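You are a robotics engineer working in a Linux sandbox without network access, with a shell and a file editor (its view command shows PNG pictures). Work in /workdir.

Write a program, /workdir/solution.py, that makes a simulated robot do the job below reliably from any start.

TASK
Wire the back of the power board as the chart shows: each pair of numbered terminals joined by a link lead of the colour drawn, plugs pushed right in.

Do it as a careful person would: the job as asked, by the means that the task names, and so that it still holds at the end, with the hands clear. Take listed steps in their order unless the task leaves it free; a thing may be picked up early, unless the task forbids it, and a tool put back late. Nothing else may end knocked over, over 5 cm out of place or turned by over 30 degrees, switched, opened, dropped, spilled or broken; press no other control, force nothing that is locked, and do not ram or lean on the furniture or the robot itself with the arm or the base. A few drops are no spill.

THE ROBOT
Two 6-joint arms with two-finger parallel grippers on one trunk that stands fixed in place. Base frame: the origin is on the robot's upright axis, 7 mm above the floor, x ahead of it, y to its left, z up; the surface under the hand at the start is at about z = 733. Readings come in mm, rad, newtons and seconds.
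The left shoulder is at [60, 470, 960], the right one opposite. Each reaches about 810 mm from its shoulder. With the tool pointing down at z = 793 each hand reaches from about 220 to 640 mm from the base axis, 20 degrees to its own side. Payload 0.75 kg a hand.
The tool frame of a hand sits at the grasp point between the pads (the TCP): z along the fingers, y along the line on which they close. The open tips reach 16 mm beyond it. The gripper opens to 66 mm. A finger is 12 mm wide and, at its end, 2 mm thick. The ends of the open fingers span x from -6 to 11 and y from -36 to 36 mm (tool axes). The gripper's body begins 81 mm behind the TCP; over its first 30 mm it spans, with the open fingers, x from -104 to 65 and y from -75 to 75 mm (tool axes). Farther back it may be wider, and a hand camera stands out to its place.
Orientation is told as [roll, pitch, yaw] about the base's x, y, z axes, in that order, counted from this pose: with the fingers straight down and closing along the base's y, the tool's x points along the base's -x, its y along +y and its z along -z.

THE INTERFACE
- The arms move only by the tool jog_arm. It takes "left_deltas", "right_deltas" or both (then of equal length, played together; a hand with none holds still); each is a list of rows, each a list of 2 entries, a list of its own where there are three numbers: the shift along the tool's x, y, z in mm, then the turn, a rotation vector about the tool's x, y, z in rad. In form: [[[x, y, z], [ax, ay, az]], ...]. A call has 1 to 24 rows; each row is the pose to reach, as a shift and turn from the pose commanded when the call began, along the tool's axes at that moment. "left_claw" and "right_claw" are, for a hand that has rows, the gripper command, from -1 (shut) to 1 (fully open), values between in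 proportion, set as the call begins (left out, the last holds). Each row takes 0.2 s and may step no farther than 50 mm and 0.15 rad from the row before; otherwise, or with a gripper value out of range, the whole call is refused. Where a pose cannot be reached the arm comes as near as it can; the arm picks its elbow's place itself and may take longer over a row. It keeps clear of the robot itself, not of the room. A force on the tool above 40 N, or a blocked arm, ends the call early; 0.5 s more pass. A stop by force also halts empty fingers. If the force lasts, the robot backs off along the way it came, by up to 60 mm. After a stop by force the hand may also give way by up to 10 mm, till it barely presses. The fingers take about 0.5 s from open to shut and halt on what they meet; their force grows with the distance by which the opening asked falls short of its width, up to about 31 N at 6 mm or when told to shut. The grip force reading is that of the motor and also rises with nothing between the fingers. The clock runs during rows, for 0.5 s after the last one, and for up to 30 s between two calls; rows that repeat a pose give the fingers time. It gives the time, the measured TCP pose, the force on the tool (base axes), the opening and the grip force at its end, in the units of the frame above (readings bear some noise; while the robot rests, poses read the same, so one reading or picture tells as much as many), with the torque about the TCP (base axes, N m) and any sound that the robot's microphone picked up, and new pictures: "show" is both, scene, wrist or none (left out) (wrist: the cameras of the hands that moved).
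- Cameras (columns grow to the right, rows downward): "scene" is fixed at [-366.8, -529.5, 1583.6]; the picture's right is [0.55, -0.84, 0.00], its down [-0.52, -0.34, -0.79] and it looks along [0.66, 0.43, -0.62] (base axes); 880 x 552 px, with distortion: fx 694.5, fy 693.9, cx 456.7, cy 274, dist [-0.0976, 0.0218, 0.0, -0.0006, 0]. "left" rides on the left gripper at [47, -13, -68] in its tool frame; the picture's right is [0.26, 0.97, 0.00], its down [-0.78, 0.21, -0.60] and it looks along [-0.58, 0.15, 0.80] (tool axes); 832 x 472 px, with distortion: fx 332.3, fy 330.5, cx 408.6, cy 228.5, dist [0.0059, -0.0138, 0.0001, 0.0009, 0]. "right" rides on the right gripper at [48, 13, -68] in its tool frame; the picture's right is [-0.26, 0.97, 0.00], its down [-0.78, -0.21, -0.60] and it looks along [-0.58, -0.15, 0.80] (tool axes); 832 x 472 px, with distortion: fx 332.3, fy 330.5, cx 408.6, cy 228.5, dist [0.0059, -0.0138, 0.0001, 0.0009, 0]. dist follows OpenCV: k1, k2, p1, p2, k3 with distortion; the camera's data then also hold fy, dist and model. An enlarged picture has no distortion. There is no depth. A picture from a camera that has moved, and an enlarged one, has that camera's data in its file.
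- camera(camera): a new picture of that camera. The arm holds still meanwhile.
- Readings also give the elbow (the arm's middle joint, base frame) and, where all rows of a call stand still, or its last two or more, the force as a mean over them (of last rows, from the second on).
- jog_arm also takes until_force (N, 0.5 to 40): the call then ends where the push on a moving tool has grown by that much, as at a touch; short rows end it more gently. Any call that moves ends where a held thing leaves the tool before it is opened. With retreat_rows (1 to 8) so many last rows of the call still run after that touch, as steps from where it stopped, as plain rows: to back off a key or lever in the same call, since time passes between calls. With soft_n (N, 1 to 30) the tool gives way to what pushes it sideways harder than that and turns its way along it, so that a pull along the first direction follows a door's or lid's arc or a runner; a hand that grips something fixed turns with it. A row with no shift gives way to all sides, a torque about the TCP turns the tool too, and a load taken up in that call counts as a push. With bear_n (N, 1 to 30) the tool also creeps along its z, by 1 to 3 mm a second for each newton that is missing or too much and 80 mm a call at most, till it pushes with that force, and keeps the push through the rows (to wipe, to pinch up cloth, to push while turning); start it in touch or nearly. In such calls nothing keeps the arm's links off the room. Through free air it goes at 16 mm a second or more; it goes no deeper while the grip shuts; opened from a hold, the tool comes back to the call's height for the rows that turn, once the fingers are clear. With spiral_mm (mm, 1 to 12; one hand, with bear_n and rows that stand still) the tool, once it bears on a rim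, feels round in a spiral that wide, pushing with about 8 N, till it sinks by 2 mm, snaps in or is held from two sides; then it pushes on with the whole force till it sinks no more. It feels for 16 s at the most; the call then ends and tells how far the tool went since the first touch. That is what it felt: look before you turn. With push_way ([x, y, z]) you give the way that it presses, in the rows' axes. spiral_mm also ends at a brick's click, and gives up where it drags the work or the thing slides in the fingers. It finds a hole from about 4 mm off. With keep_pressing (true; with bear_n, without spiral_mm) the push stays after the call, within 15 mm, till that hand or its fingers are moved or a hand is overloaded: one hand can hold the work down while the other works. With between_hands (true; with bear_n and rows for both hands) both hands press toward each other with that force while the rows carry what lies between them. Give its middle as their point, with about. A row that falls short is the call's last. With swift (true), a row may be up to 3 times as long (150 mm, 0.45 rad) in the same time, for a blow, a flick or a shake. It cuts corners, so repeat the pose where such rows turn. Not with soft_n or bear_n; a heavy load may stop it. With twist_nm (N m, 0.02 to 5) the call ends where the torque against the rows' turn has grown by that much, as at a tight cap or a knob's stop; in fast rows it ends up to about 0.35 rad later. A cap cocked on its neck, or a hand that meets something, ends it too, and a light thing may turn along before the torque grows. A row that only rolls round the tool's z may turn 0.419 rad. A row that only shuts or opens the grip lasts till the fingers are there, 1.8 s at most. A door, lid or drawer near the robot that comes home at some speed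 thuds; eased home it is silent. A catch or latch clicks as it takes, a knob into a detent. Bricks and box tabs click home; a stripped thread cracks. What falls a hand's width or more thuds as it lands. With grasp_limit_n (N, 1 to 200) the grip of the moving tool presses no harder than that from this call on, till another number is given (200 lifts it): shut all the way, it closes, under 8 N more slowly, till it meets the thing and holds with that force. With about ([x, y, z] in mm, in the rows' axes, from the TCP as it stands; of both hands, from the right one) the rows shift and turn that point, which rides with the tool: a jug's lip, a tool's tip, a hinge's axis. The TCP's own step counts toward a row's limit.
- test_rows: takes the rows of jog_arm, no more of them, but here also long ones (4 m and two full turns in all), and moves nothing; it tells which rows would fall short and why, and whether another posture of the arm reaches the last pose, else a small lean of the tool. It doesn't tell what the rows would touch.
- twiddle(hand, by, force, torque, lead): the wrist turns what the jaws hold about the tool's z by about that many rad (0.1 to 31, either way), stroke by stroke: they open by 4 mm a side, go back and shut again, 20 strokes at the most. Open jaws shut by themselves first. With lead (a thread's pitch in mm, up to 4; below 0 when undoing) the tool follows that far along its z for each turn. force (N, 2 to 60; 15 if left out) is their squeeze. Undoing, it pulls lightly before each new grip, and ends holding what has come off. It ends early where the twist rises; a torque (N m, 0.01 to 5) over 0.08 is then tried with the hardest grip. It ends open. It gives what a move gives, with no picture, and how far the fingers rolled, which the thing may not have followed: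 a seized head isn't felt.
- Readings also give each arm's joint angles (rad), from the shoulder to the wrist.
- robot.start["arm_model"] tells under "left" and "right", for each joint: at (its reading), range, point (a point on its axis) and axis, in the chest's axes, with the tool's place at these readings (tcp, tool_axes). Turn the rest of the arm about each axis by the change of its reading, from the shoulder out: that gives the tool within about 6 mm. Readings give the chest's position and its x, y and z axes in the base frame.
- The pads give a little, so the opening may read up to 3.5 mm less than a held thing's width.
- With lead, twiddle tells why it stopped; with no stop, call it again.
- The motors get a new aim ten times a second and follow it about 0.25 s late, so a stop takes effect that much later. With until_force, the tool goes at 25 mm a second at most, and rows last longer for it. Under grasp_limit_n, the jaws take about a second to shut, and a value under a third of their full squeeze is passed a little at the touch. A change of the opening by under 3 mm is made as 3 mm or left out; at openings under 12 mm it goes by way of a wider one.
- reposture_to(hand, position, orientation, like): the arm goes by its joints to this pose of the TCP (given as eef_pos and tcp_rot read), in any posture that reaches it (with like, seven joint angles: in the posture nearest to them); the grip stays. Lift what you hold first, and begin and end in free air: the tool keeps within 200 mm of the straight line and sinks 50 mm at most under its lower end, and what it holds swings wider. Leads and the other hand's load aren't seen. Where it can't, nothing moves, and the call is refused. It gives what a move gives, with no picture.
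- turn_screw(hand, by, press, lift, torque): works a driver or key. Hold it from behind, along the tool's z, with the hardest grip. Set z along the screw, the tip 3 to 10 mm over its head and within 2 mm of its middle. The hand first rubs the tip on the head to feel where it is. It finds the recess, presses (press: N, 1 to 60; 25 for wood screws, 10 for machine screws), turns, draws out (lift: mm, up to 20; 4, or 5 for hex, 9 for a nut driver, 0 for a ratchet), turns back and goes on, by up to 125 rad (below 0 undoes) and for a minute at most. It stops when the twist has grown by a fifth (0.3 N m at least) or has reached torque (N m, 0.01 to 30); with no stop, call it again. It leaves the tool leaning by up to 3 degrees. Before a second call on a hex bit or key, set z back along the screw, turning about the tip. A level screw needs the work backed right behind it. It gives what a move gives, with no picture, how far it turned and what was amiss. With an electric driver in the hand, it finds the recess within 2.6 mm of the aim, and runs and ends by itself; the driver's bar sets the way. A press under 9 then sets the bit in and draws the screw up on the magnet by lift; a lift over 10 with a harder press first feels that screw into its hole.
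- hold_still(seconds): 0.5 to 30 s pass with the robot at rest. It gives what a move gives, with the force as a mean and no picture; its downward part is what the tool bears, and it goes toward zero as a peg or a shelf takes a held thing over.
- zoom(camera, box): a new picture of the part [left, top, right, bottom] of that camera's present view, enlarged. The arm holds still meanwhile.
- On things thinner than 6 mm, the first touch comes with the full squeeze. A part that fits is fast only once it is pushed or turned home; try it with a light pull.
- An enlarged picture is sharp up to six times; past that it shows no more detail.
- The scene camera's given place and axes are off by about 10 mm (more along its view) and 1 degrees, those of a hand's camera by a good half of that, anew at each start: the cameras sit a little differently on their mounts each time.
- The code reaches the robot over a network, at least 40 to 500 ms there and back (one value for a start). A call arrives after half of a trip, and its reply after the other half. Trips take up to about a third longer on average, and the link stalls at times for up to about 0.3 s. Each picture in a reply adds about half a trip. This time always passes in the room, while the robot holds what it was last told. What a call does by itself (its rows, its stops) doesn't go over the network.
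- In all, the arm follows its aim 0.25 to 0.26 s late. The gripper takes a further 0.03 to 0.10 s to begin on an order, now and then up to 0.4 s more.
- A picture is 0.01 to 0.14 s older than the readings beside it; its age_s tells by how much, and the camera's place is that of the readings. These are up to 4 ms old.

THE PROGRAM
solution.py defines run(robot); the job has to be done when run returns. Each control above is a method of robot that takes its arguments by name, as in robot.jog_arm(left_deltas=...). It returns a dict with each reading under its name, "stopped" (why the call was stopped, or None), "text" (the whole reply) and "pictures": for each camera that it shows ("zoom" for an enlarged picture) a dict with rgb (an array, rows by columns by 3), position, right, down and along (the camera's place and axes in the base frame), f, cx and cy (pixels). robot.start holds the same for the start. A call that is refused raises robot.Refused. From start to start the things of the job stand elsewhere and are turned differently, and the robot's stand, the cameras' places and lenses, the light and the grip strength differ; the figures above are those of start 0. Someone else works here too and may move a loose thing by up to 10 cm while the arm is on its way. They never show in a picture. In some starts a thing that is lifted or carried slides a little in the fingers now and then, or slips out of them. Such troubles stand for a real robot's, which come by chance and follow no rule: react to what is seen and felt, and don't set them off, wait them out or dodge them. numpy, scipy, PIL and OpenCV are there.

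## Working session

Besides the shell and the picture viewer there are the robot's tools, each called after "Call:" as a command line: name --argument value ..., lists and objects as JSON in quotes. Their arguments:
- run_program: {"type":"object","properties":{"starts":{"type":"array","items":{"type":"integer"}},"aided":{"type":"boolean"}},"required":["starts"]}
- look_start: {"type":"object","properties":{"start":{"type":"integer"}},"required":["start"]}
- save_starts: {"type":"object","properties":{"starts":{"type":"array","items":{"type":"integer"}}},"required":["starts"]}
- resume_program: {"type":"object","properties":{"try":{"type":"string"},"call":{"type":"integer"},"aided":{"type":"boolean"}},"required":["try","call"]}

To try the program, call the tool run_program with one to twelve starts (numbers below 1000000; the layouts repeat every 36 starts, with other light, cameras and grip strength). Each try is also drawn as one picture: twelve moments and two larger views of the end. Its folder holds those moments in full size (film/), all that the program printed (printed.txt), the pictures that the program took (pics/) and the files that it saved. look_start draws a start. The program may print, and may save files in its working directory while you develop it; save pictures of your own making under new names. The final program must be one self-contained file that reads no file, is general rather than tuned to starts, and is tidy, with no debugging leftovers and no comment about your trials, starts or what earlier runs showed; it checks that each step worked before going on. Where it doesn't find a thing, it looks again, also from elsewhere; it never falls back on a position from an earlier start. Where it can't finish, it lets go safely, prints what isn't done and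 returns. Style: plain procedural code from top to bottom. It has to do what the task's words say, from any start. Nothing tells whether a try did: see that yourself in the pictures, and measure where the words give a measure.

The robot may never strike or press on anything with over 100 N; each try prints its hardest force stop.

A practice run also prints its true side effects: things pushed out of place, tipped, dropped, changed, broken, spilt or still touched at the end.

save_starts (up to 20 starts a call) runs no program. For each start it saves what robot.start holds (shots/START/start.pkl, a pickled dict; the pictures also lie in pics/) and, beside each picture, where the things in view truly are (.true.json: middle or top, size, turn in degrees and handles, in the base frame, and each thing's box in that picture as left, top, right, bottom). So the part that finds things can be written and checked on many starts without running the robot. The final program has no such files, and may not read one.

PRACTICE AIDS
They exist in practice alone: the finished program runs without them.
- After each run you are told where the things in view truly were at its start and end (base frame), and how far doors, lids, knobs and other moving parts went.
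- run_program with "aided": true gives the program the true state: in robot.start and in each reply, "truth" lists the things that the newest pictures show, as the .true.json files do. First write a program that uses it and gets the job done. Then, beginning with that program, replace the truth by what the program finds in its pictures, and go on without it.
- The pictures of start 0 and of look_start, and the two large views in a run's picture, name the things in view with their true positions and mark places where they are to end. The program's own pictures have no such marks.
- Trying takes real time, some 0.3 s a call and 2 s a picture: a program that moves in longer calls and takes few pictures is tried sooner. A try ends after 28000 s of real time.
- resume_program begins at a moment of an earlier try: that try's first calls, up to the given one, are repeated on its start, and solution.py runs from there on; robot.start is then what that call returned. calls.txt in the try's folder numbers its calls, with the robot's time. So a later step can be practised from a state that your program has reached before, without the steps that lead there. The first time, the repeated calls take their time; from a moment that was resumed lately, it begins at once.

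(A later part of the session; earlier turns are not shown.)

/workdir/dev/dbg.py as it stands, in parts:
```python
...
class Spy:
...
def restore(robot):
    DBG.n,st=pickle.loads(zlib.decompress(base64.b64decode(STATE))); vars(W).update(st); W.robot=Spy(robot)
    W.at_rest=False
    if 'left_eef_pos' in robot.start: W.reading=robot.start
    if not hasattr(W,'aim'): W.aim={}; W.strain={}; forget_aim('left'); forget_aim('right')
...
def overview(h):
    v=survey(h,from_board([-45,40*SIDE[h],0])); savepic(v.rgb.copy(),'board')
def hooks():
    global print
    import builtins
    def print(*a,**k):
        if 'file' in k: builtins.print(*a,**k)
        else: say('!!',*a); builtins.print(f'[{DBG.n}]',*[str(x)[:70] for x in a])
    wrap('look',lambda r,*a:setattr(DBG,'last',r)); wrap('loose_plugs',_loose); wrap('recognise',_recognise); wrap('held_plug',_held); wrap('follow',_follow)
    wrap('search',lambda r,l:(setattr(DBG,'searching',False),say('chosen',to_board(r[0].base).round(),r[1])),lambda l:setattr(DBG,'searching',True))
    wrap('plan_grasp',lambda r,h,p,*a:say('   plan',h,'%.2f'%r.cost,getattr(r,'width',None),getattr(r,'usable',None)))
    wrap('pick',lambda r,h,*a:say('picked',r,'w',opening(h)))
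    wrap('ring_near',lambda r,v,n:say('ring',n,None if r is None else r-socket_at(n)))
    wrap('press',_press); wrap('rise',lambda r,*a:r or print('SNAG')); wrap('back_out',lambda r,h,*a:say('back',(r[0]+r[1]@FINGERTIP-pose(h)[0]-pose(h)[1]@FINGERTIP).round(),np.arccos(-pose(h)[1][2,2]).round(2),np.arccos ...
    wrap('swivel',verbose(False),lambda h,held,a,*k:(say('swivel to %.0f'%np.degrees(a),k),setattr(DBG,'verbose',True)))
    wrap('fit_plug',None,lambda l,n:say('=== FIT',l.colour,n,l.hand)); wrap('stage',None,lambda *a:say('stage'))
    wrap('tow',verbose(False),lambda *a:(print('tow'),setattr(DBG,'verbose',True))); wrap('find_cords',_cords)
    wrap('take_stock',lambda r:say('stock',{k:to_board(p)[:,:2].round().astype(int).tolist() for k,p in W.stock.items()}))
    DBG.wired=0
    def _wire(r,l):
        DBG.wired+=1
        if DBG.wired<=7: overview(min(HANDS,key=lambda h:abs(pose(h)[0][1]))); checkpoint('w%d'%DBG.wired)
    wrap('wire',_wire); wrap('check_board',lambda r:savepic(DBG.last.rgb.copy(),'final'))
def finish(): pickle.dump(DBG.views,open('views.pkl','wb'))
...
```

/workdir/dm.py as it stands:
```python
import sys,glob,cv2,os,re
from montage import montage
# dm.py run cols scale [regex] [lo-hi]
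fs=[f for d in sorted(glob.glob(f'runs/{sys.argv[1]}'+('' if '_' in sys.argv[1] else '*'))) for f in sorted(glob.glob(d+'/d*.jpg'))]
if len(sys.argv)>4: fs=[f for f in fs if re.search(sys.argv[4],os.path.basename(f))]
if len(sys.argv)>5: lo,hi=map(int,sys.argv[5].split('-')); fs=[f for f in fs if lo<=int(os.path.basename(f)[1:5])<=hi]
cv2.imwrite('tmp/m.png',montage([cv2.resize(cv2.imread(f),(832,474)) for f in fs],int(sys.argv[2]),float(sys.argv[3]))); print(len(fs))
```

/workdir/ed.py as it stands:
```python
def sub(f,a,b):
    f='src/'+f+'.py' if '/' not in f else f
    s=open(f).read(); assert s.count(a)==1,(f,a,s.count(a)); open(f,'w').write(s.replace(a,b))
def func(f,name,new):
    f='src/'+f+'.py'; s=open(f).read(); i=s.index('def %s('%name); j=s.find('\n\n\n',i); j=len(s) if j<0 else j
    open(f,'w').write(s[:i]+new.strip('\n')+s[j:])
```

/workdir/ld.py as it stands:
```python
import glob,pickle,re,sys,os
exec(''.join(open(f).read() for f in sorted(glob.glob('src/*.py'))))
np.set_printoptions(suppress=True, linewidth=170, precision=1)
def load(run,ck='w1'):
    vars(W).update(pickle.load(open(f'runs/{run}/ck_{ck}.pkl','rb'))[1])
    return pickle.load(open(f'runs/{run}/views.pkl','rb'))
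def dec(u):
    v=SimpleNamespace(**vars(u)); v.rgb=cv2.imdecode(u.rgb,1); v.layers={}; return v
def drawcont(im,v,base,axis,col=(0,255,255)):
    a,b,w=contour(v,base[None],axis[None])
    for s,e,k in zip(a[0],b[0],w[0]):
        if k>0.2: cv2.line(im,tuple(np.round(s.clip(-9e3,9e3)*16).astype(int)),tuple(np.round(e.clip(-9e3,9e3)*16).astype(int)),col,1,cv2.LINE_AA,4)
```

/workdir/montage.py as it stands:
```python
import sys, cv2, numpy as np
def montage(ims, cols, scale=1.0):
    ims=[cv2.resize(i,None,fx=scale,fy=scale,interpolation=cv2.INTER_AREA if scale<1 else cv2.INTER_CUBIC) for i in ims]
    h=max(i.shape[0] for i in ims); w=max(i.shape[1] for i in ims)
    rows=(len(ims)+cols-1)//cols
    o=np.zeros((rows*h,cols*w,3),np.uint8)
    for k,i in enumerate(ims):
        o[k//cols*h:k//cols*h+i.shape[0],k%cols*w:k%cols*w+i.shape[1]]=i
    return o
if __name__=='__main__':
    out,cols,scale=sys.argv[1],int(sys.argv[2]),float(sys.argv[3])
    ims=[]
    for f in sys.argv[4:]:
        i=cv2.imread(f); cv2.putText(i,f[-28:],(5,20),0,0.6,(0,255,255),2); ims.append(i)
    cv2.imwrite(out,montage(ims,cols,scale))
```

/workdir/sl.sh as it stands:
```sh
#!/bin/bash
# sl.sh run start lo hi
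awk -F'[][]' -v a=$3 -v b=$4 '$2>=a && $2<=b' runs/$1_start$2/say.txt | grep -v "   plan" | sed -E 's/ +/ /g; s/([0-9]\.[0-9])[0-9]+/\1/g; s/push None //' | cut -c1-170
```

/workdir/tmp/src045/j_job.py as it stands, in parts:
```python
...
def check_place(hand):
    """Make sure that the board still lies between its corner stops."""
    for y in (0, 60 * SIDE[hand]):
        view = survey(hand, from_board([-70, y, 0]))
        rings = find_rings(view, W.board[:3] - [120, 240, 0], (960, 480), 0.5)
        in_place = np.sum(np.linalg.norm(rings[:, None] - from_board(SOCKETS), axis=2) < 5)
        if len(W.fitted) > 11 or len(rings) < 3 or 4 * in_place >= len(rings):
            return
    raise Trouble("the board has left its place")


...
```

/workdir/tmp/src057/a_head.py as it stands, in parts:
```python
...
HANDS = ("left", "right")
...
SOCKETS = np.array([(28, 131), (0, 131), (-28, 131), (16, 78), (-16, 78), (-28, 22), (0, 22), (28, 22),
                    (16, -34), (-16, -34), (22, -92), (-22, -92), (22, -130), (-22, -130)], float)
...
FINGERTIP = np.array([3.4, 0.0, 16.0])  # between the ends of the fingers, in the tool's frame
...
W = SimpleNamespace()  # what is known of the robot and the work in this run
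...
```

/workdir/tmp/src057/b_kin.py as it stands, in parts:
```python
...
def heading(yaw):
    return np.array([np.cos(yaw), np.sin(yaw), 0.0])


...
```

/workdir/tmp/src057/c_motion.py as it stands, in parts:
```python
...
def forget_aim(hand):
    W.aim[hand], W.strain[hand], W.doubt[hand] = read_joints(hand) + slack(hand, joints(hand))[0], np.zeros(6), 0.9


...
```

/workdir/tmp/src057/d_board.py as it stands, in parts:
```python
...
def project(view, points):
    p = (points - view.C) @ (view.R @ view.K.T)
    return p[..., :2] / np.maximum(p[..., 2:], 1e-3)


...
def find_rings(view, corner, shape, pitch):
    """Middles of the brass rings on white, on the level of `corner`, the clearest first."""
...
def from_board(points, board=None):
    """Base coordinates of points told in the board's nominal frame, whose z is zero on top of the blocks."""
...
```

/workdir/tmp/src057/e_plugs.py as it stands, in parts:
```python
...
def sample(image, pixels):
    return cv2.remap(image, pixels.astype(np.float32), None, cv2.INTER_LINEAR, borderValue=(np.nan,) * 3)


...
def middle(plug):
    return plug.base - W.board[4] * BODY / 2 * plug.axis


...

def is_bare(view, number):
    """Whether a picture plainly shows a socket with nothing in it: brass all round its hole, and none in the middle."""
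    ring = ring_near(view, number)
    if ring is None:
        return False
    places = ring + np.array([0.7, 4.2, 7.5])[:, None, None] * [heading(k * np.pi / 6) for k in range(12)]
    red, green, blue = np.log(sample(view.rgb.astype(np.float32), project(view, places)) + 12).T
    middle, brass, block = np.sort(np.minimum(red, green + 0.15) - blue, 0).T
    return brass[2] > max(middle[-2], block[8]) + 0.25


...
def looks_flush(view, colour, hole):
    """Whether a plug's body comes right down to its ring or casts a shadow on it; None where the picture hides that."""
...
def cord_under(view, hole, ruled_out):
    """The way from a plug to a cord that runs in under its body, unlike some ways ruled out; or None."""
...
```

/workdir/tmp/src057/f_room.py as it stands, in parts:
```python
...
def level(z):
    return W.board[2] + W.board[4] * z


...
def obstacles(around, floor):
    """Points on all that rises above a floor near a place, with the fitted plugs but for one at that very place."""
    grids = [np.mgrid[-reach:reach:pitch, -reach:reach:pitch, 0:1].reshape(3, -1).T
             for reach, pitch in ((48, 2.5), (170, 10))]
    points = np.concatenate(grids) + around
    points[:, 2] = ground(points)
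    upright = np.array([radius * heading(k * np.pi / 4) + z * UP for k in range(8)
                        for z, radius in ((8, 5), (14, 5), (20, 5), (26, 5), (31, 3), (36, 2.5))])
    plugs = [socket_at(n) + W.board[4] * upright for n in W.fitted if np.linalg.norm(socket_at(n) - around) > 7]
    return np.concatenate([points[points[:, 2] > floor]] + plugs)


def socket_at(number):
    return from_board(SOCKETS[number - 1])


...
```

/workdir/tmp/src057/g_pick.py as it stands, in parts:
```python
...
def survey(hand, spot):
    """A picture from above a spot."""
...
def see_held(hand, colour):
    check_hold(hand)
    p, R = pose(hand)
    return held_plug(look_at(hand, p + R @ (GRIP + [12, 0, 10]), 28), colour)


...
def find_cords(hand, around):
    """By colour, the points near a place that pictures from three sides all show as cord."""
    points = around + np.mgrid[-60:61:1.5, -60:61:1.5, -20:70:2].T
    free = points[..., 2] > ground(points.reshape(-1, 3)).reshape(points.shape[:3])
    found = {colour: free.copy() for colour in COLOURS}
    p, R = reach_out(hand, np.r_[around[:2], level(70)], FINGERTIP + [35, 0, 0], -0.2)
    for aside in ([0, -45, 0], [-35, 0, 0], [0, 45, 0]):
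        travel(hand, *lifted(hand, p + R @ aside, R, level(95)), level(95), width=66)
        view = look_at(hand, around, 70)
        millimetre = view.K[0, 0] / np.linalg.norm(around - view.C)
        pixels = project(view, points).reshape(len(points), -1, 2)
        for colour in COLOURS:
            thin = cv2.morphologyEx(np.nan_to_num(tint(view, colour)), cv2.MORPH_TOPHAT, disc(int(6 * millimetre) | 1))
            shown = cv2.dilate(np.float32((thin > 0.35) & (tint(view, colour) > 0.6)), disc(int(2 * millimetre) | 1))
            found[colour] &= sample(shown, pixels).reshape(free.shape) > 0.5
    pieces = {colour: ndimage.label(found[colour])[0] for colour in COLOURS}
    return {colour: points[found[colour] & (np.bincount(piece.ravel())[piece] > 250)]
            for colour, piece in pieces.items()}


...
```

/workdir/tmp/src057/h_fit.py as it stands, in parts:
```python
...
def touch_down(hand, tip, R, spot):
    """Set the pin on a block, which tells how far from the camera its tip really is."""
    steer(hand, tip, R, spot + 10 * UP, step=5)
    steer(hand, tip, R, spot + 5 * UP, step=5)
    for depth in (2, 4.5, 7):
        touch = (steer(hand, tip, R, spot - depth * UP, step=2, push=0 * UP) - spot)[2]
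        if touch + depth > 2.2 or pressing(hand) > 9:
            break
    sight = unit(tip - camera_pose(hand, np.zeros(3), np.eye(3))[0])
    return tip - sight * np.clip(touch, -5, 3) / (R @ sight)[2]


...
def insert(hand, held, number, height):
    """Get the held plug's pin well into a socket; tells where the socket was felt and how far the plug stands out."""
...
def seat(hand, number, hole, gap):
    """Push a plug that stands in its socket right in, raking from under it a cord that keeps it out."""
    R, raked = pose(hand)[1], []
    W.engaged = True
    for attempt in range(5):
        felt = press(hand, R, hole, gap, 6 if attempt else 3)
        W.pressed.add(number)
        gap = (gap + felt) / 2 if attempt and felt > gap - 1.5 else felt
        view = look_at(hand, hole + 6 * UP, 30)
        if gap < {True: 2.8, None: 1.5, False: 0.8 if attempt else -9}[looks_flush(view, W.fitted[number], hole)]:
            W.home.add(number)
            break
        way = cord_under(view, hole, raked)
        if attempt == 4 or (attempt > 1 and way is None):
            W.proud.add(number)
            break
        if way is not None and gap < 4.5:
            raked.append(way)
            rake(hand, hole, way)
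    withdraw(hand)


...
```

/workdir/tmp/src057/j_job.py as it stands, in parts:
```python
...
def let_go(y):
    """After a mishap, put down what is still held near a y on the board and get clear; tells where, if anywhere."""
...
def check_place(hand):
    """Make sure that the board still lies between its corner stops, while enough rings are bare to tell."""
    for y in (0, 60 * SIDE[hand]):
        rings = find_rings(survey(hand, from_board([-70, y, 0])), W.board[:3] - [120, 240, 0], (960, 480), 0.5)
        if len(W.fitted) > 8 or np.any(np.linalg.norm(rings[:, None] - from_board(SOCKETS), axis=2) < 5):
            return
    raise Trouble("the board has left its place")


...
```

View /workdir/tmp/m.png

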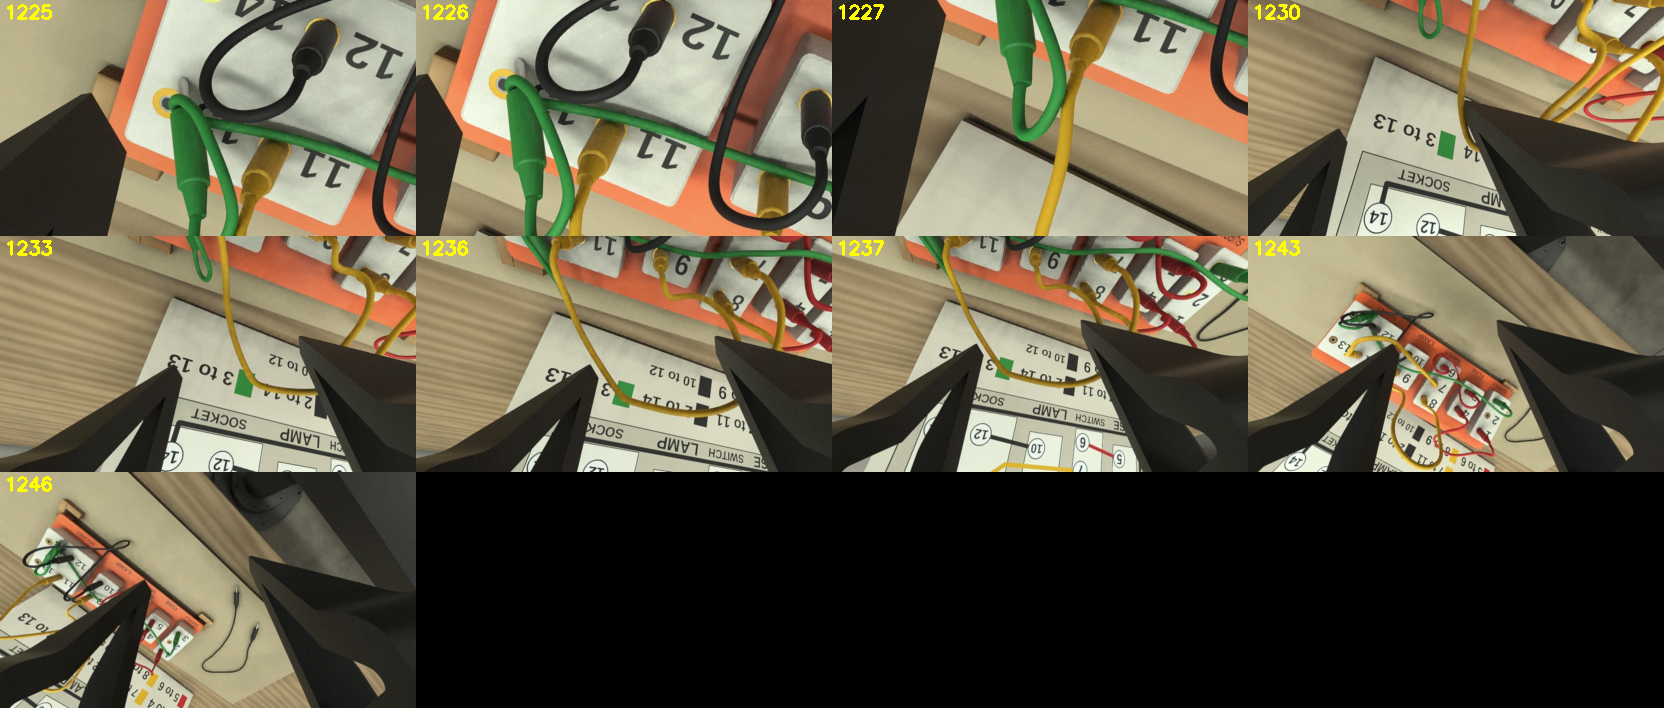

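```bash
cd /workdir && cat > /tmp/e1.py <<'EOF'
from ed import *
sub('h_fit',"for depth in (2, 4.5, 7):","for depth in (2, 4.5, 7, 9.5, 12):")
sub('h_fit',"np.clip(touch, -5, 3)","np.clip(touch, -10, 3)")
sub('h_fit','''        if gap < {True: 2.8, None: 1.5, False: 0.8 if attempt else -9}[looks_flush(view, W.fitted[number], hole)]:
            W.home.add(number)
            break
        way = cord_under(view, hole, raked)
''','''        way = cord_under(view, hole, raked)
        allowed = {True: 2.8 if way is None or attempt > 2 else 1.5, None: 1.5, False: 0.8 if attempt else -9}
        if gap < allowed[looks_flush(view, W.fitted[number], hole)]:
            W.home.add(number)
            break
''')
func('e_plugs','ring_near','''def shows_hole(view, ring):
    """Whether a picture has brass all round a place, and none in the middle."""
    places = ring + np.array([0.7, 4.2, 7.5])[:, None, None] * [heading(k * np.pi / 6) for k in range(12)]
    red, green, blue = np.log(sample(view.rgb.astype(np.float32), project(view, places)) + 12).T
    hole, brass, block = np.sort(np.minimum(red, green + 0.15) - blue, 0).T
    return brass[2] > max(hole[-2], block[8]) + 0.25


def ring_near(view, number):
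    """Where a picture shows a socket's ring, or None; one that is well off its place has to be in plain view."""
    hole = socket_at(number)
    rings = find_rings(view, hole - [20, 20, 0], (160, 160), 0.25)
    return next((ring for ring in rings if np.linalg.norm(ring - hole) < (11 if shows_hole(view, ring) else 5)), None)
''')
func('e_plugs','is_bare','''def is_bare(view, number):
    """Whether a picture plainly shows a socket with nothing in it."""
    ring = ring_near(view, number)
    return ring is not None and shows_hole(view, ring)
''')
sub('f_room',"np.linalg.norm(socket_at(n) - around) > 7]","np.linalg.norm(socket_at(n) - around) > 9]")
sub('g_pick',"np.r_[around[:2], level(70)], FINGERTIP + [35, 0, 0], -0.2)","np.r_[around[:2], level(135)], FINGERTIP + [10, 0, 0], -0.2)")
sub('g_pick',"R, level(95)), level(95), width=66)","R, level(150)), level(150), width=66)")
EOF
PYTHONPATH=. python3 /tmp/e1.py && cat > t78.py <<'EOF'
exec(open('ld.py').read())
for run in sys.argv[1:]:
    for e in load(run):
        if e[1]=='place':
            v=dec(e[2]); rings=find_rings(v, W.board[:3] - [120, 240, 0], (960, 480), 0.5)
            d=np.linalg.norm(rings[:, None] - from_board(SOCKETS), axis=2).min(1)
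            print(run,e[4]['n'],[(round(x),bool(shows_hole(v,r))) for x,r in zip(d,rings) if x<30 or shows_hole(v,r)])
        if e[1] in('held','seated','end'):
            v=dec(e[2]); p=v.tool[0]
            for n in range(1,15):
                u=project(v,socket_at(n))
                if not(0<u[0]<v.rgb.shape[1] and 0<u[1]<v.rgb.shape[0]) or (e[1]=='held' and np.linalg.norm(p-socket_at(n))>70): continue
                if e[1]!='held' and n!=e[4]['number']: continue
                r=ring_near(v,n)
                if r is not None and (np.linalg.norm(r-socket_at(n))>3 or e[1]!='held') and (e[1]=='held' or shows_hole(v,r)): print('   ',run,e[1],e[4]['n'],n,r-socket_at(n),shows_hole(v,r))
EOF
OMP_NUM_THREADS=1 python3 t78.py $(ls runs | grep -E "^057_"); cat build.py; grep -n "def finish" -A8 dev/dbg.py; grep "ck w" runs/057_start90/say.txt
```

```text
057_start82 600 [(2, False), (1, False), (1, False), (1, True), (21, False), (17, False), (13, False), (26, False), (22, False), (1, True), (1, False), (1, False), (15, False), (21, False), (17, False), (19, False), (24, False), (1, False), (16, False), (1, False)]
057_start83 434 [(1, True), (1, False), (2, False), (25, False), (1, False), (19, False), (1, False), (1, False), (1, False), (2, False), (13, False), (8, False), (2, False), (2, False), (2, False), (23, False), (23, False), (22, False), (22, False), (24, False), (16, False)]
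057_start84 986 [(25, False), (11, False), (27, False), (1, False), (1, False), (2, False), (7, False), (16, False), (0, True), (12, False), (0, False), (21, False), (11, False), (1, False), (12, False), (14, False), (24, False), (1, False), (18, False), (24, False), (23, False), (20, False), (20, False)]
057_start85 1047 [(14, False), (1, True), (1, True), (1, False), (1, False), (12, False), (1, False), (28, False), (16, False), (2, False), (18, False), (22, False), (16, False), (26, False), (2, False), (29, False), (27, False), (14, False), (15, False), (15, False)]
057_start86 224 [(1, True), (1, True), (2, True), (2, False), (2, False), (2, False), (2, False), (3, False), (18, False), (4, False), (3, False), (18, False), (4, False), (15, False), (16, False), (21, False), (27, False), (17, False), (20, False)]
057_start86 1088 [(0, True), (22, False), (9, False), (15, False), (22, False), (23, False), (23, False), (1, False), (27, False), (17, False), (21, False), (17, False), (28, False), (25, False), (26, False), (1, False), (14, False), (16, False), (15, False), (19, False), (20, False)]
057_start87 371 [(1, True), (1, True), (1, True), (1, False), (25, False), (1, False), (1, False), (1, False), (1, False), (1, False), (1, False), (23, False), (29, False), (1, False), (25, False), (23, False), (19, False), (21, False), (19, False), (18, False), (16, False), (24, False), (18, False), (1, False), (18, False), (17, False)]
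057_start89 1096 [(13, False), (1, False), (1, False), (1, True), (10, False), (1, False), (1, False), (0, False), (23, False), (0, False), (27, False), (17, False), (12, False), (8, False), (25, False)]
057_start90 1088 [(11, False), (10, False), (25, False), (0, True), (0, False), (27, False), (15, False), (14, False), (18, False), (24, False), (17, False), (21, False), (0, False), (22, False), (24, False), (23, False), (23, False), (27, False), (7, False), (17, False)]
057_start90 1124 [(11, False), (10, False), (25, False), (0, True), (0, False), (27, False), (14, False), (18, False), (14, False), (21, False), (24, False), (0, False), (23, False), (24, False), (23, False), (26, False), (7, False), (0, False), (28, False), (16, False)]
057_start90 1143 [(11, False), (11, False), (25, False), (1, True), (0, False), (28, False), (14, False), (18, False), (16, False), (21, False), (24, False), (23, False), (0, False), (24, False), (22, False), (26, False), (0, False), (7, False), (15, False)]
057_start90 1175 [(9, False), (10, False), (3, False), (21, False), (15, False), (18, False), (11, False), (17, False), (14, False), (24, False), (2, False), (22, False), (15, False), (15, False), (12, False), (12, False)]
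057_start90 1221 [(6, False), (7, True), (28, False), (22, False), (6, False), (8, False), (10, False), (23, False), (14, False), (10, False), (23, False), (15, False), (18, False)]
057_start90 1251 [(7, False), (7, True), (6, False), (8, False), (14, False), (22, False), (23, False), (10, False), (22, False), (23, False), (25, False), (22, False), (16, False)]
057_start90 1291 [(6, False), (8, True), (7, False), (22, False), (8, False), (11, False), (14, False), (22, False), (10, False), (23, False), (23, False), (17, False), (20, False)]
057_start90 1336 [(7, False), (7, True), (6, False), (8, False), (13, False), (22, False), (10, False), (24, False), (22, False), (23, False), (24, False), (17, False)]
    057_start90 held 1389 2 [ 3.8 -3.2  0. ] True
    057_start90 held 1523 14 [8.2 0.2 0. ] True
    057_start90 held 1556 14 [ 9.4 -1.2  0. ] True
    057_start90 held 1585 14 [ 9.2 -1.   0. ] True
057_start90 1629 [(6, False), (8, True), (8, False), (23, False), (11, False), (22, False), (12, False), (23, False), (10, False), (18, False), (22, False), (7, False), (7, False), (15, False), (17, False)]
    057_start90 held 1667 14 [8.7 0.3 0. ] True
    057_start90 held 1696 14 [ 8.2 -0.3  0. ] True
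    057_start90 held 1700 14 [ 9.8 -1.2  0. ] True
    057_start90 held 1730 14 [8.9 1.9 0. ] True
057_start90 1775 [(6, False), (8, True), (8, False), (24, False), (11, False), (22, False), (12, False), (23, False), (10, False), (23, False), (22, False), (7, False), (23, False), (18, False), (17, False), (20, False)]
    057_start90 held 1818 14 [8.8 0.1 0. ] True
    057_start90 held 1851 14 [ 8.9 -0.4  0. ] True
    057_start90 held 1880 14 [8.7 0.1 0. ] True
    057_start90 held 1884 14 [10.5 -0.9  0. ] True
057_start90 1929 [(5, False), (9, False), (8, True), (24, False), (12, False), (21, False), (13, False), (10, False), (22, False), (23, False), (24, False), (23, False), (22, False), (16, False), (17, False)]
    057_start90 held 2056 14 [8.5 0.5 0. ] True
    057_start90 held 2085 14 [8.5 0.3 0. ] True
    057_start90 held 2089 14 [8.8 2.6 0. ] True
057_start90 2144 [(10, False), (8, True), (8, False), (20, False), (11, False), (8, False), (5, False), (28, False), (20, False), (19, False), (21, False), (17, False), (18, False)]
    057_start90 held 2187 14 [9.1 0.6 0. ] True
057_start92 233 [(0, True), (0, True), (0, True), (0, True), (0, False), (0, False), (0, False), (0, False), (24, False), (0, False), (1, False), (1, False), (1, False), (19, False), (20, False), (23, False), (25, False), (14, False), (15, False), (15, False), (14, False)]
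import sys,glob,pickle,zlib,base64
# build.py [driver [checkpoint]]
src=''.join(open(f).read() for f in sorted(glob.glob('src/*.py')))
if len(sys.argv)>1:
    src+=open('dev/dbg.py').read()
    if len(sys.argv)>2:
        f=glob.glob(sys.argv[2])[0]; b=open(f,'rb').read(); print(f,'call',pickle.loads(b)[0])
        src+='STATE=%r\n'%base64.b64encode(zlib.compress(b))
    src+=open('dev/'+sys.argv[1]+'.py').read()
open('solution.py','w').write(src.rstrip()+'\n')
compile(src,'solution.py','exec')
155:def finish(): pickle.dump(DBG.views,open('views.pkl','wb'))
156-def drawcont(im,v,base,axis,col=(0,255,255)):
157-    a,b,w=contour(v,base[None],axis[None])
158-    for s,e,k in zip(a[0],b[0],w[0]):
159-        if k>0.2: cv2.line(im,tuple(np.round(s.clip(-9e3,9e3)*16).astype(int)),tuple(np.round(e.clip(-9e3,9e3)*16).astype(int)),col,1,cv2.LINE_AA,4)
160-def _standing(r,v,c,n):
161-    im=v.rgb.copy(); keep('standing',v,number=n,n=DBG.n)
162-    if r: drawcont(im,v,r.base,r.axis)
163-    savepic(im,'standing'); say('standing',n,r and '%.2f gap %.1f'%(r.score,(r.base-socket_at(n))[2]))
[253] ck w1
[402] ck w2
[584] ck w3
[726] ck w4
[873] ck w5
[1339] ck w6
```

```bash
cd /workdir && cat > /tmp/e1.py <<'EOF'
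from ed import *
sub('j_job','''        rings = find_rings(survey(hand, from_board([-70, y, 0])), W.board[:3] - [120, 240, 0], (960, 480), 0.5)
        if len(W.fitted) > 8 or np.any(np.linalg.norm(rings[:, None] - from_board(SOCKETS), axis=2) < 5):
            return
''','''        view = survey(hand, from_board([-70, y, 0]))
        rings = [ring_near(view, number) for number in range(1, len(SOCKETS) + 1)]
        if len(W.fitted) > 8 or sum(1 + 2 * shows_hole(view, ring) for ring in rings if ring is not None) > 2:
            return
''')
EOF
PYTHONPATH=. python3 /tmp/e1.py && cat > t79.py <<'EOF'
exec(open('ld.py').read())
for run in sys.argv[1:]:
    for e in load(run):
        if e[1]=='place':
            view=dec(e[2]); rings = [ring_near(view, number) for number in range(1, len(SOCKETS) + 1)]
            print(run[9:],e[4]['n'],sum(1 + 2 * shows_hole(view, ring) for ring in rings if ring is not None),end='; ')
EOF
OMP_NUM_THREADS=1 python3 t79.py $(ls runs | grep -E "^05[67]_")
cat > dev/e27.py <<'EOF'
def run(robot):
    restore(robot); hooks(); DBG.n=1036
    for h in HANDS: forget_aim(h)
    W.fitted[3]='green'; W.home.add(3); W.pressed.add(3)
    try:
        held=see_held('right','green')
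        seat('right',13,*insert('right',held,13,50))
    except Trouble as t: print(t); let_go(131)
    overview('right')
    finish()
EOF
python3 build.py e27 runs/057_start90/ck_w5.pkl
```

```text
82 600 17; 83 434 13; 84 986 11; 85 1047 10; 86 224 17; 86 1088 5; 87 371 19; 89 1096 9; 90 1088 5; 90 1124 6; 90 1143 4; 90 1175 2; 90 1221 3; 90 1251 3; 90 1291 3; 90 1336 3; 90 1629 3; 90 1775 3; 90 1929 3; 90 2144 4; 92 233 20; runs/057_start90/ck_w5.pkl call 873
```

Call:
resume_program --try "057_start90" --call 1036

```text
start 90: the program ran to its end; ended at 1796 s after 106 calls; force stops 0; side effects: none; picture: runs/058_start90/film.png
truly, at the start (base frame, mm): yellow link lead middle [697.0, 502.0, 734.0]; yellow link plug middle [627.0, 467.0, 736.0], turned 128.0 degrees; yellow link plug middle [646.0, 442.0, 736.0], turned 128.0 degrees; green link lead middle [474.0, 284.0, 745.0]; green link plug middle [359.0, 299.0, 748.0], turned 90.0 degrees; green link plug middle [360.0, 269.0, 748.0], turned 90.0 degrees; red link lead middle [465.0, 255.0, 747.0]; red link plug middle [392.0, 251.0, 748.0], turned 103.0 degrees; red link plug middle [416.0, 198.0, 748.0], turned 133.0 degrees; black link lead middle [452.0, 175.0, 745.0]; black link plug middle [378.0, 178.0, 748.0], turned 78.0 degrees; black link plug middle [342.0, 89.0, 748.0], turned 140.0 degrees; yellow link lead middle [616.0, -622.0, 734.0]; yellow link plug middle [558.0, -551.0, 736.0], turned 47.0 degrees; yellow link plug middle [544.0, -623.0, 736.0], turned 51.0 degrees; black link lead middle [475.0, -274.0, 745.0]
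truly, at the end (base frame, mm): yellow link lead middle [503.0, -101.0, 859.0]; yellow link plug middle [499.0, -153.0, 791.0], turned -160.0 degrees; yellow link plug middle [479.0, -46.0, 791.0], turned -37.0 degrees; green link lead middle [394.0, 11.0, 769.0]; green link plug middle [360.0, 8.0, 750.0], turned -40.0 degrees; green link plug middle [452.0, 55.0, 791.0], turned 139.0 degrees; red link lead middle [523.0, 21.0, 810.0]; red link plug middle [493.0, 6.0, 791.0], turned -57.0 degrees; red link plug middle [505.0, 55.0, 791.0], turned 94.0 degrees; black link lead middle [451.0, 179.0, 745.0]; black link plug middle [370.0, 174.0, 748.0], turned 124.0 degrees; black link plug middle [342.0, 90.0, 748.0], turned 136.0 degrees; yellow link lead middle [513.0, -75.0, 859.0]; yellow link plug middle [494.0, -99.0, 791.0], turned 112.0 degrees; yellow link plug middle [505.0, -46.0, 791.0], turned -78.0 degrees; black link lead middle [444.0, -129.0, 791.0]
[1123] the pin did not go in
```

```bash
cd /workdir; ./sl.sh 058 90 1036 1125 | cut -c1-120 | head -60; python3 dm.py 058_start90 4 0.5
```

```text
[1038] held angle 27 y -0.4 out 18.4 tip [15.3 -0.2 40.3] s47 w 7.8 world y-65 t18 
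[1039] at [ -75.2 -119.8 55.5] miss [-2.6 -0.2 1.8] F [0.1, 0.2, -2.7] w 7.8
[1040] at [ 22.1 -119.0 48.6] miss [-0.2 0.5 1.5] F [0.4, 1.3, 2.3] w 7.8
[1041] at [ 22.5 -119.1 19.6] miss [0.1 0.4 0.5 ] F [1.1, 0.3, 3.0] w 7.8
[1043] held angle 14 y -1.5 out 23.7 tip [12.9 -1.2 46.6] s38 w 7.8 world y-62 t13 
[1044] at [ 19.0 -121.5 23.6] miss [-1.0 -1.4 -0.4] F [-6.8, -3.3, 1.0] w 7.8
[1046] held angle 12 y -3.5 out 25.4 tip [12.2 -1.7 48.6] s45 w 7.8 world y-122 t2 
[1046] ring 13 [ 0.5 -0.1 0. ]
[1047] at [ 14.5 -123.4 22.9] miss [ 0.5 0.5 -0.8] F [8.8, 5.4, -2.2] w 7.8
[1048] at [ 14.2 -124.0 19.1] miss [ 0.2 -0.1 0.3] F [0.1, 1.3, 2.1] w 7.8
[1049] at [ 14.4 -123.5 13.1] miss [0.4 0.4 1.3] push [0. 0. 0.] F [1.4, -0.1, 2.8] w 7.8
[1050] at [ 14.7 -123.2 10.3] miss [0.7 0.7 1.0] push [0. 0. 0.] F [2.7, 0.5, 3.3] w 7.8
[1051] at [ 14.8 -123.4 7.5] miss [0.8 0.5 0.7] push [0. 0. 0.] F [2.2, 0.6, 1.9] w 7.8
[1052] at [ 14.4 -122.8 6.0] miss [0.4 1.0 1.7] push [0. 0. 0.] F [1.5, -0.1, 5.3] w 7.8
[1053] at [ 15.7 -122.3 5.8] miss [1.7 1.6 4.0] push [0. 0. 0.] F [0.7, 0.0, 8.5] w 7.8
[1054] at [ 15.4 -122.6 8.9] miss [-0.2 -0.3 -0.9] push [0. 0. 0.] F [0.1, 0.9, -5.3] w 7.8
[1055] at [ 24.3 -119.1 8.9] miss [-0.3 -0.1 0.0] F [-7.5, -4.1, 1.4] w 7.8
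[1056] at [ 25.5 -118.8 3.0] miss [0.8 0.0 0.6] push [-0. -0. -1.5] F [1.5, 0.9, 4.0] w 7.8
[1057] at [ 25.1 -118.6 1.9] miss [-0.3 0.1 1.4] push [-0. -0. -4.] F [-3.0, -1.0, 9.5] w 7.8
[1058] at [ 25.3 -118.6 1.9] miss [-0.1 0.1 2.5] push [-0. -0. -8.] F [-7.8, -4.3, 15.0] w 7.8
[1059] at [ 25.4 -118.7 1.9] miss [-0.1 0.0 2.5] push [ -0. -0. -12.] F [-4.7, -1.5, 19.8] w 7.8
[1060] at [ 25.5 -118.7 1.9] miss [-0.0 0.0 2.5] push [ -0. -0. -14.] F [1.6, 0.5, 20.5] w 7.8
[1061] at [ 25.0 -118.7 2.0] miss [-0.4 0.0 0.1 ] push [0. 0. 0.] F [1.3, 0.7, -2.7] w 7.8
[1061] LANDED [ 0.8 0.1 -3.9]
[1062] at [ 24.0 -118.7 17.3] miss [-1.0 -0.0 -0.7 ] F [-0.5, 0.2, -4.2] w 7.8
[1063] at [ 20.8 -120.2 28.5] miss [1.4 0.4 2.6] F [2.5, 1.4, -4.1] w 7.8
[1065] held angle 13 y -3.4 out 24.6 tip [12.9 -1.5 47.6] s41 w 7.8 world y-236 t0 
[1065] ring 13 [-0.6 -0.5 0. ]
[1066] at [ 23.7 -123.2 23.5] miss [-1.4 0.6 0.5] F [-7.4, -5.1, 1.1] w 7.8
[1067] at [ 24.4 -123.2 17.8 ] miss [-0.8 0.6 -0.2] F [-1.8, 0.1, 1.2] w 7.8
[1068] at [ 25.1 -123.1 11.1] miss [-0.1 0.7 0.0] push [0. 0. 0.] F [0.9, 0.4, 2.2] w 7.8
[1069] at [ 25.6 -122.4 8.7] miss [0.4 1.4 0.1] push [0. 0. 0.] F [2.0, 0.5, 2.5] w 7.8
[1070] at [ 25.0 -123.1 6.0] miss [-0.2 0.7 -0.0] push [0. 0. 0.] F [0.8, 1.6, 3.4] w 7.8
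[1071] at [ 26.6 -122.7 5.6] miss [1.3 1.1 2.0] push [0. 0. 0.] F [-5.6, -2.4, 5.4] w 7.8
[1072] at [ 28.2 -121.6 5.1] miss [3.0 2.2 4.1] push [0. 0. 0.] F [3.0, 2.8, 9.6] w 7.8
[1073] at [ 28.1 -121.7 8.4 ] miss [-0.2 -0.2 -0.7] push [0. 0. 0.] F [-7.5, -4.4, 1.1] w 7.8
[1074] at [ 24.9 -119.0 8.3] miss [0.7 0.0 0.1] F [8.0, 4.9, -1.8] w 7.8
[1075] at [ 24.8 -118.6 2.2] miss [0.6 0.4 0.5] push [-0. -0. -1.5] F [-2.2, -1.2, 5.1] w 7.8
[1076] at [ 24.9 -118.5 1.8] miss [0.0 0.1 2.1 ] push [-0. -0. -4.] F [-5.4, -3.6, 8.1] w 7.8
[1077] at [ 25.4 -118.2 1.7] miss [0.5 0.4 2.3] push [-0. -0. -8.] F [-0.2, -0.7, 17.9] w 7.7
[1078] at [ 25.4 -118.3 1.7] miss [0.5 0.3 2.5] push [ -0. -0. -12.] F [-3.4, -0.3, 19.9] w 7.7
[1079] at [ 24.5 -118.5 7.4] miss [-0.9 -0.2 -1.7] push [0. 0. 0.] F [-0.5, 0.1, -3.8] w 7.7
[1080] at [ 24.3 -119.6 7.8] miss [ 0.3 -0.2 -0.3] F [7.8, 6.2, -2.8] w 7.7
[1081] at [ 24.1 -119.2 2.2] miss [0.1 0.1 0.5] push [-0. -0. -1.5] F [-2.0, -1.4, 5.7] w 7.7
[1082] at [ 24.0 -119.2 2.0] miss [-0.0 -0.0 2.3] push [-0. -0. -4.] F [-8.0, -4.3, 8.2] w 7.7
[1083] at [ 24.3 -119.1 1.9] miss [0.2 0.0 2.4] push [-0. -0. -8.] F [-0.6, -0.5, 17.1] w 7.7
[1084] at [ 24.5 -119. 1.7] miss [0.4 0.1 2.3] push [ -0. -0. -12.] F [-2.3, -1.7, 22.5] w 7.7
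[1085] at [ 24.1 -119.0 6.9 ] miss [-0.5 -0.0 -2.2] push [0. 0. 0.] F [-0.5, -0.6, -4.5] w 7.7
[1086] at [ 23.4 -119.3 7.0] miss [-0.0 0.0 -1.1] F [8.2, 4.4, -2.9] w 7.7
[1087] at [ 23.7 -119.4 2.3] miss [ 0.3 -0.0 0.6] push [-0. -0. -1.5] F [0.1, 0.7, 4.6] w 7.8
[1088] at [ 23.6 -119.5 1.9] miss [-0.1 -0.1 2.1] push [-0. -0. -4.] F [-5.7, -3.3, 9.6] w 7.7
[1089] at [ 23.7 -119.6 1.9] miss [-0.0 -0.1 2.5] push [-0. -0. -8.] F [-3.7, -1.9, 14.6] w 7.7
[1090] at [ 23.7 -119.6 1.9] miss [-0.0 -0.1 2.5] push [ -0. -0. -12.] F [0.6, 0.5, 19.1] w 7.7
[1091] at [ 22.3 -119.8 7. ] miss [-1.4 -0.3 -2.1] push [0. 0. 0.] F [-0.6, 0.0, -4.2] w 7.8
[1092] at [ 23.2 -119.0 9.3 ] miss [-0.0 -0.8 1.1] F [0.0, -0.3, -2.2] w 7.8
[1093] at [ 24.5 -118.1 5.5] miss [ 1.2 -0.0 3.8] push [-0. -0. -1.5] F [-0.6, -1.6, 11.0] w 7.7
[1094] at [ 23.0 -118.8 7.9] miss [-1.4 -0.6 -1.2] push [0. 0. 0.] F [0.4, -0.6, -4.3] w 7.7
[1095] at [ 25.3 -119.8 8.5] miss [0.3 0.5 0.3] F [-3.2, -1.2, 1.8] w 7.7
[1096] at [ 25.3 -120.0 5.2] miss [0.3 0.3 3.5] push [-0. -0. -1.5] F [-3.8, -2.1, 10.1] w 7.8
[1097] at [ 24.2 -120.3 7.3] miss [-1.1 -0.3 -1.8] push [0. 0. 0.] F [-0.1, -0.8, -3.6] w 7.7
7
```

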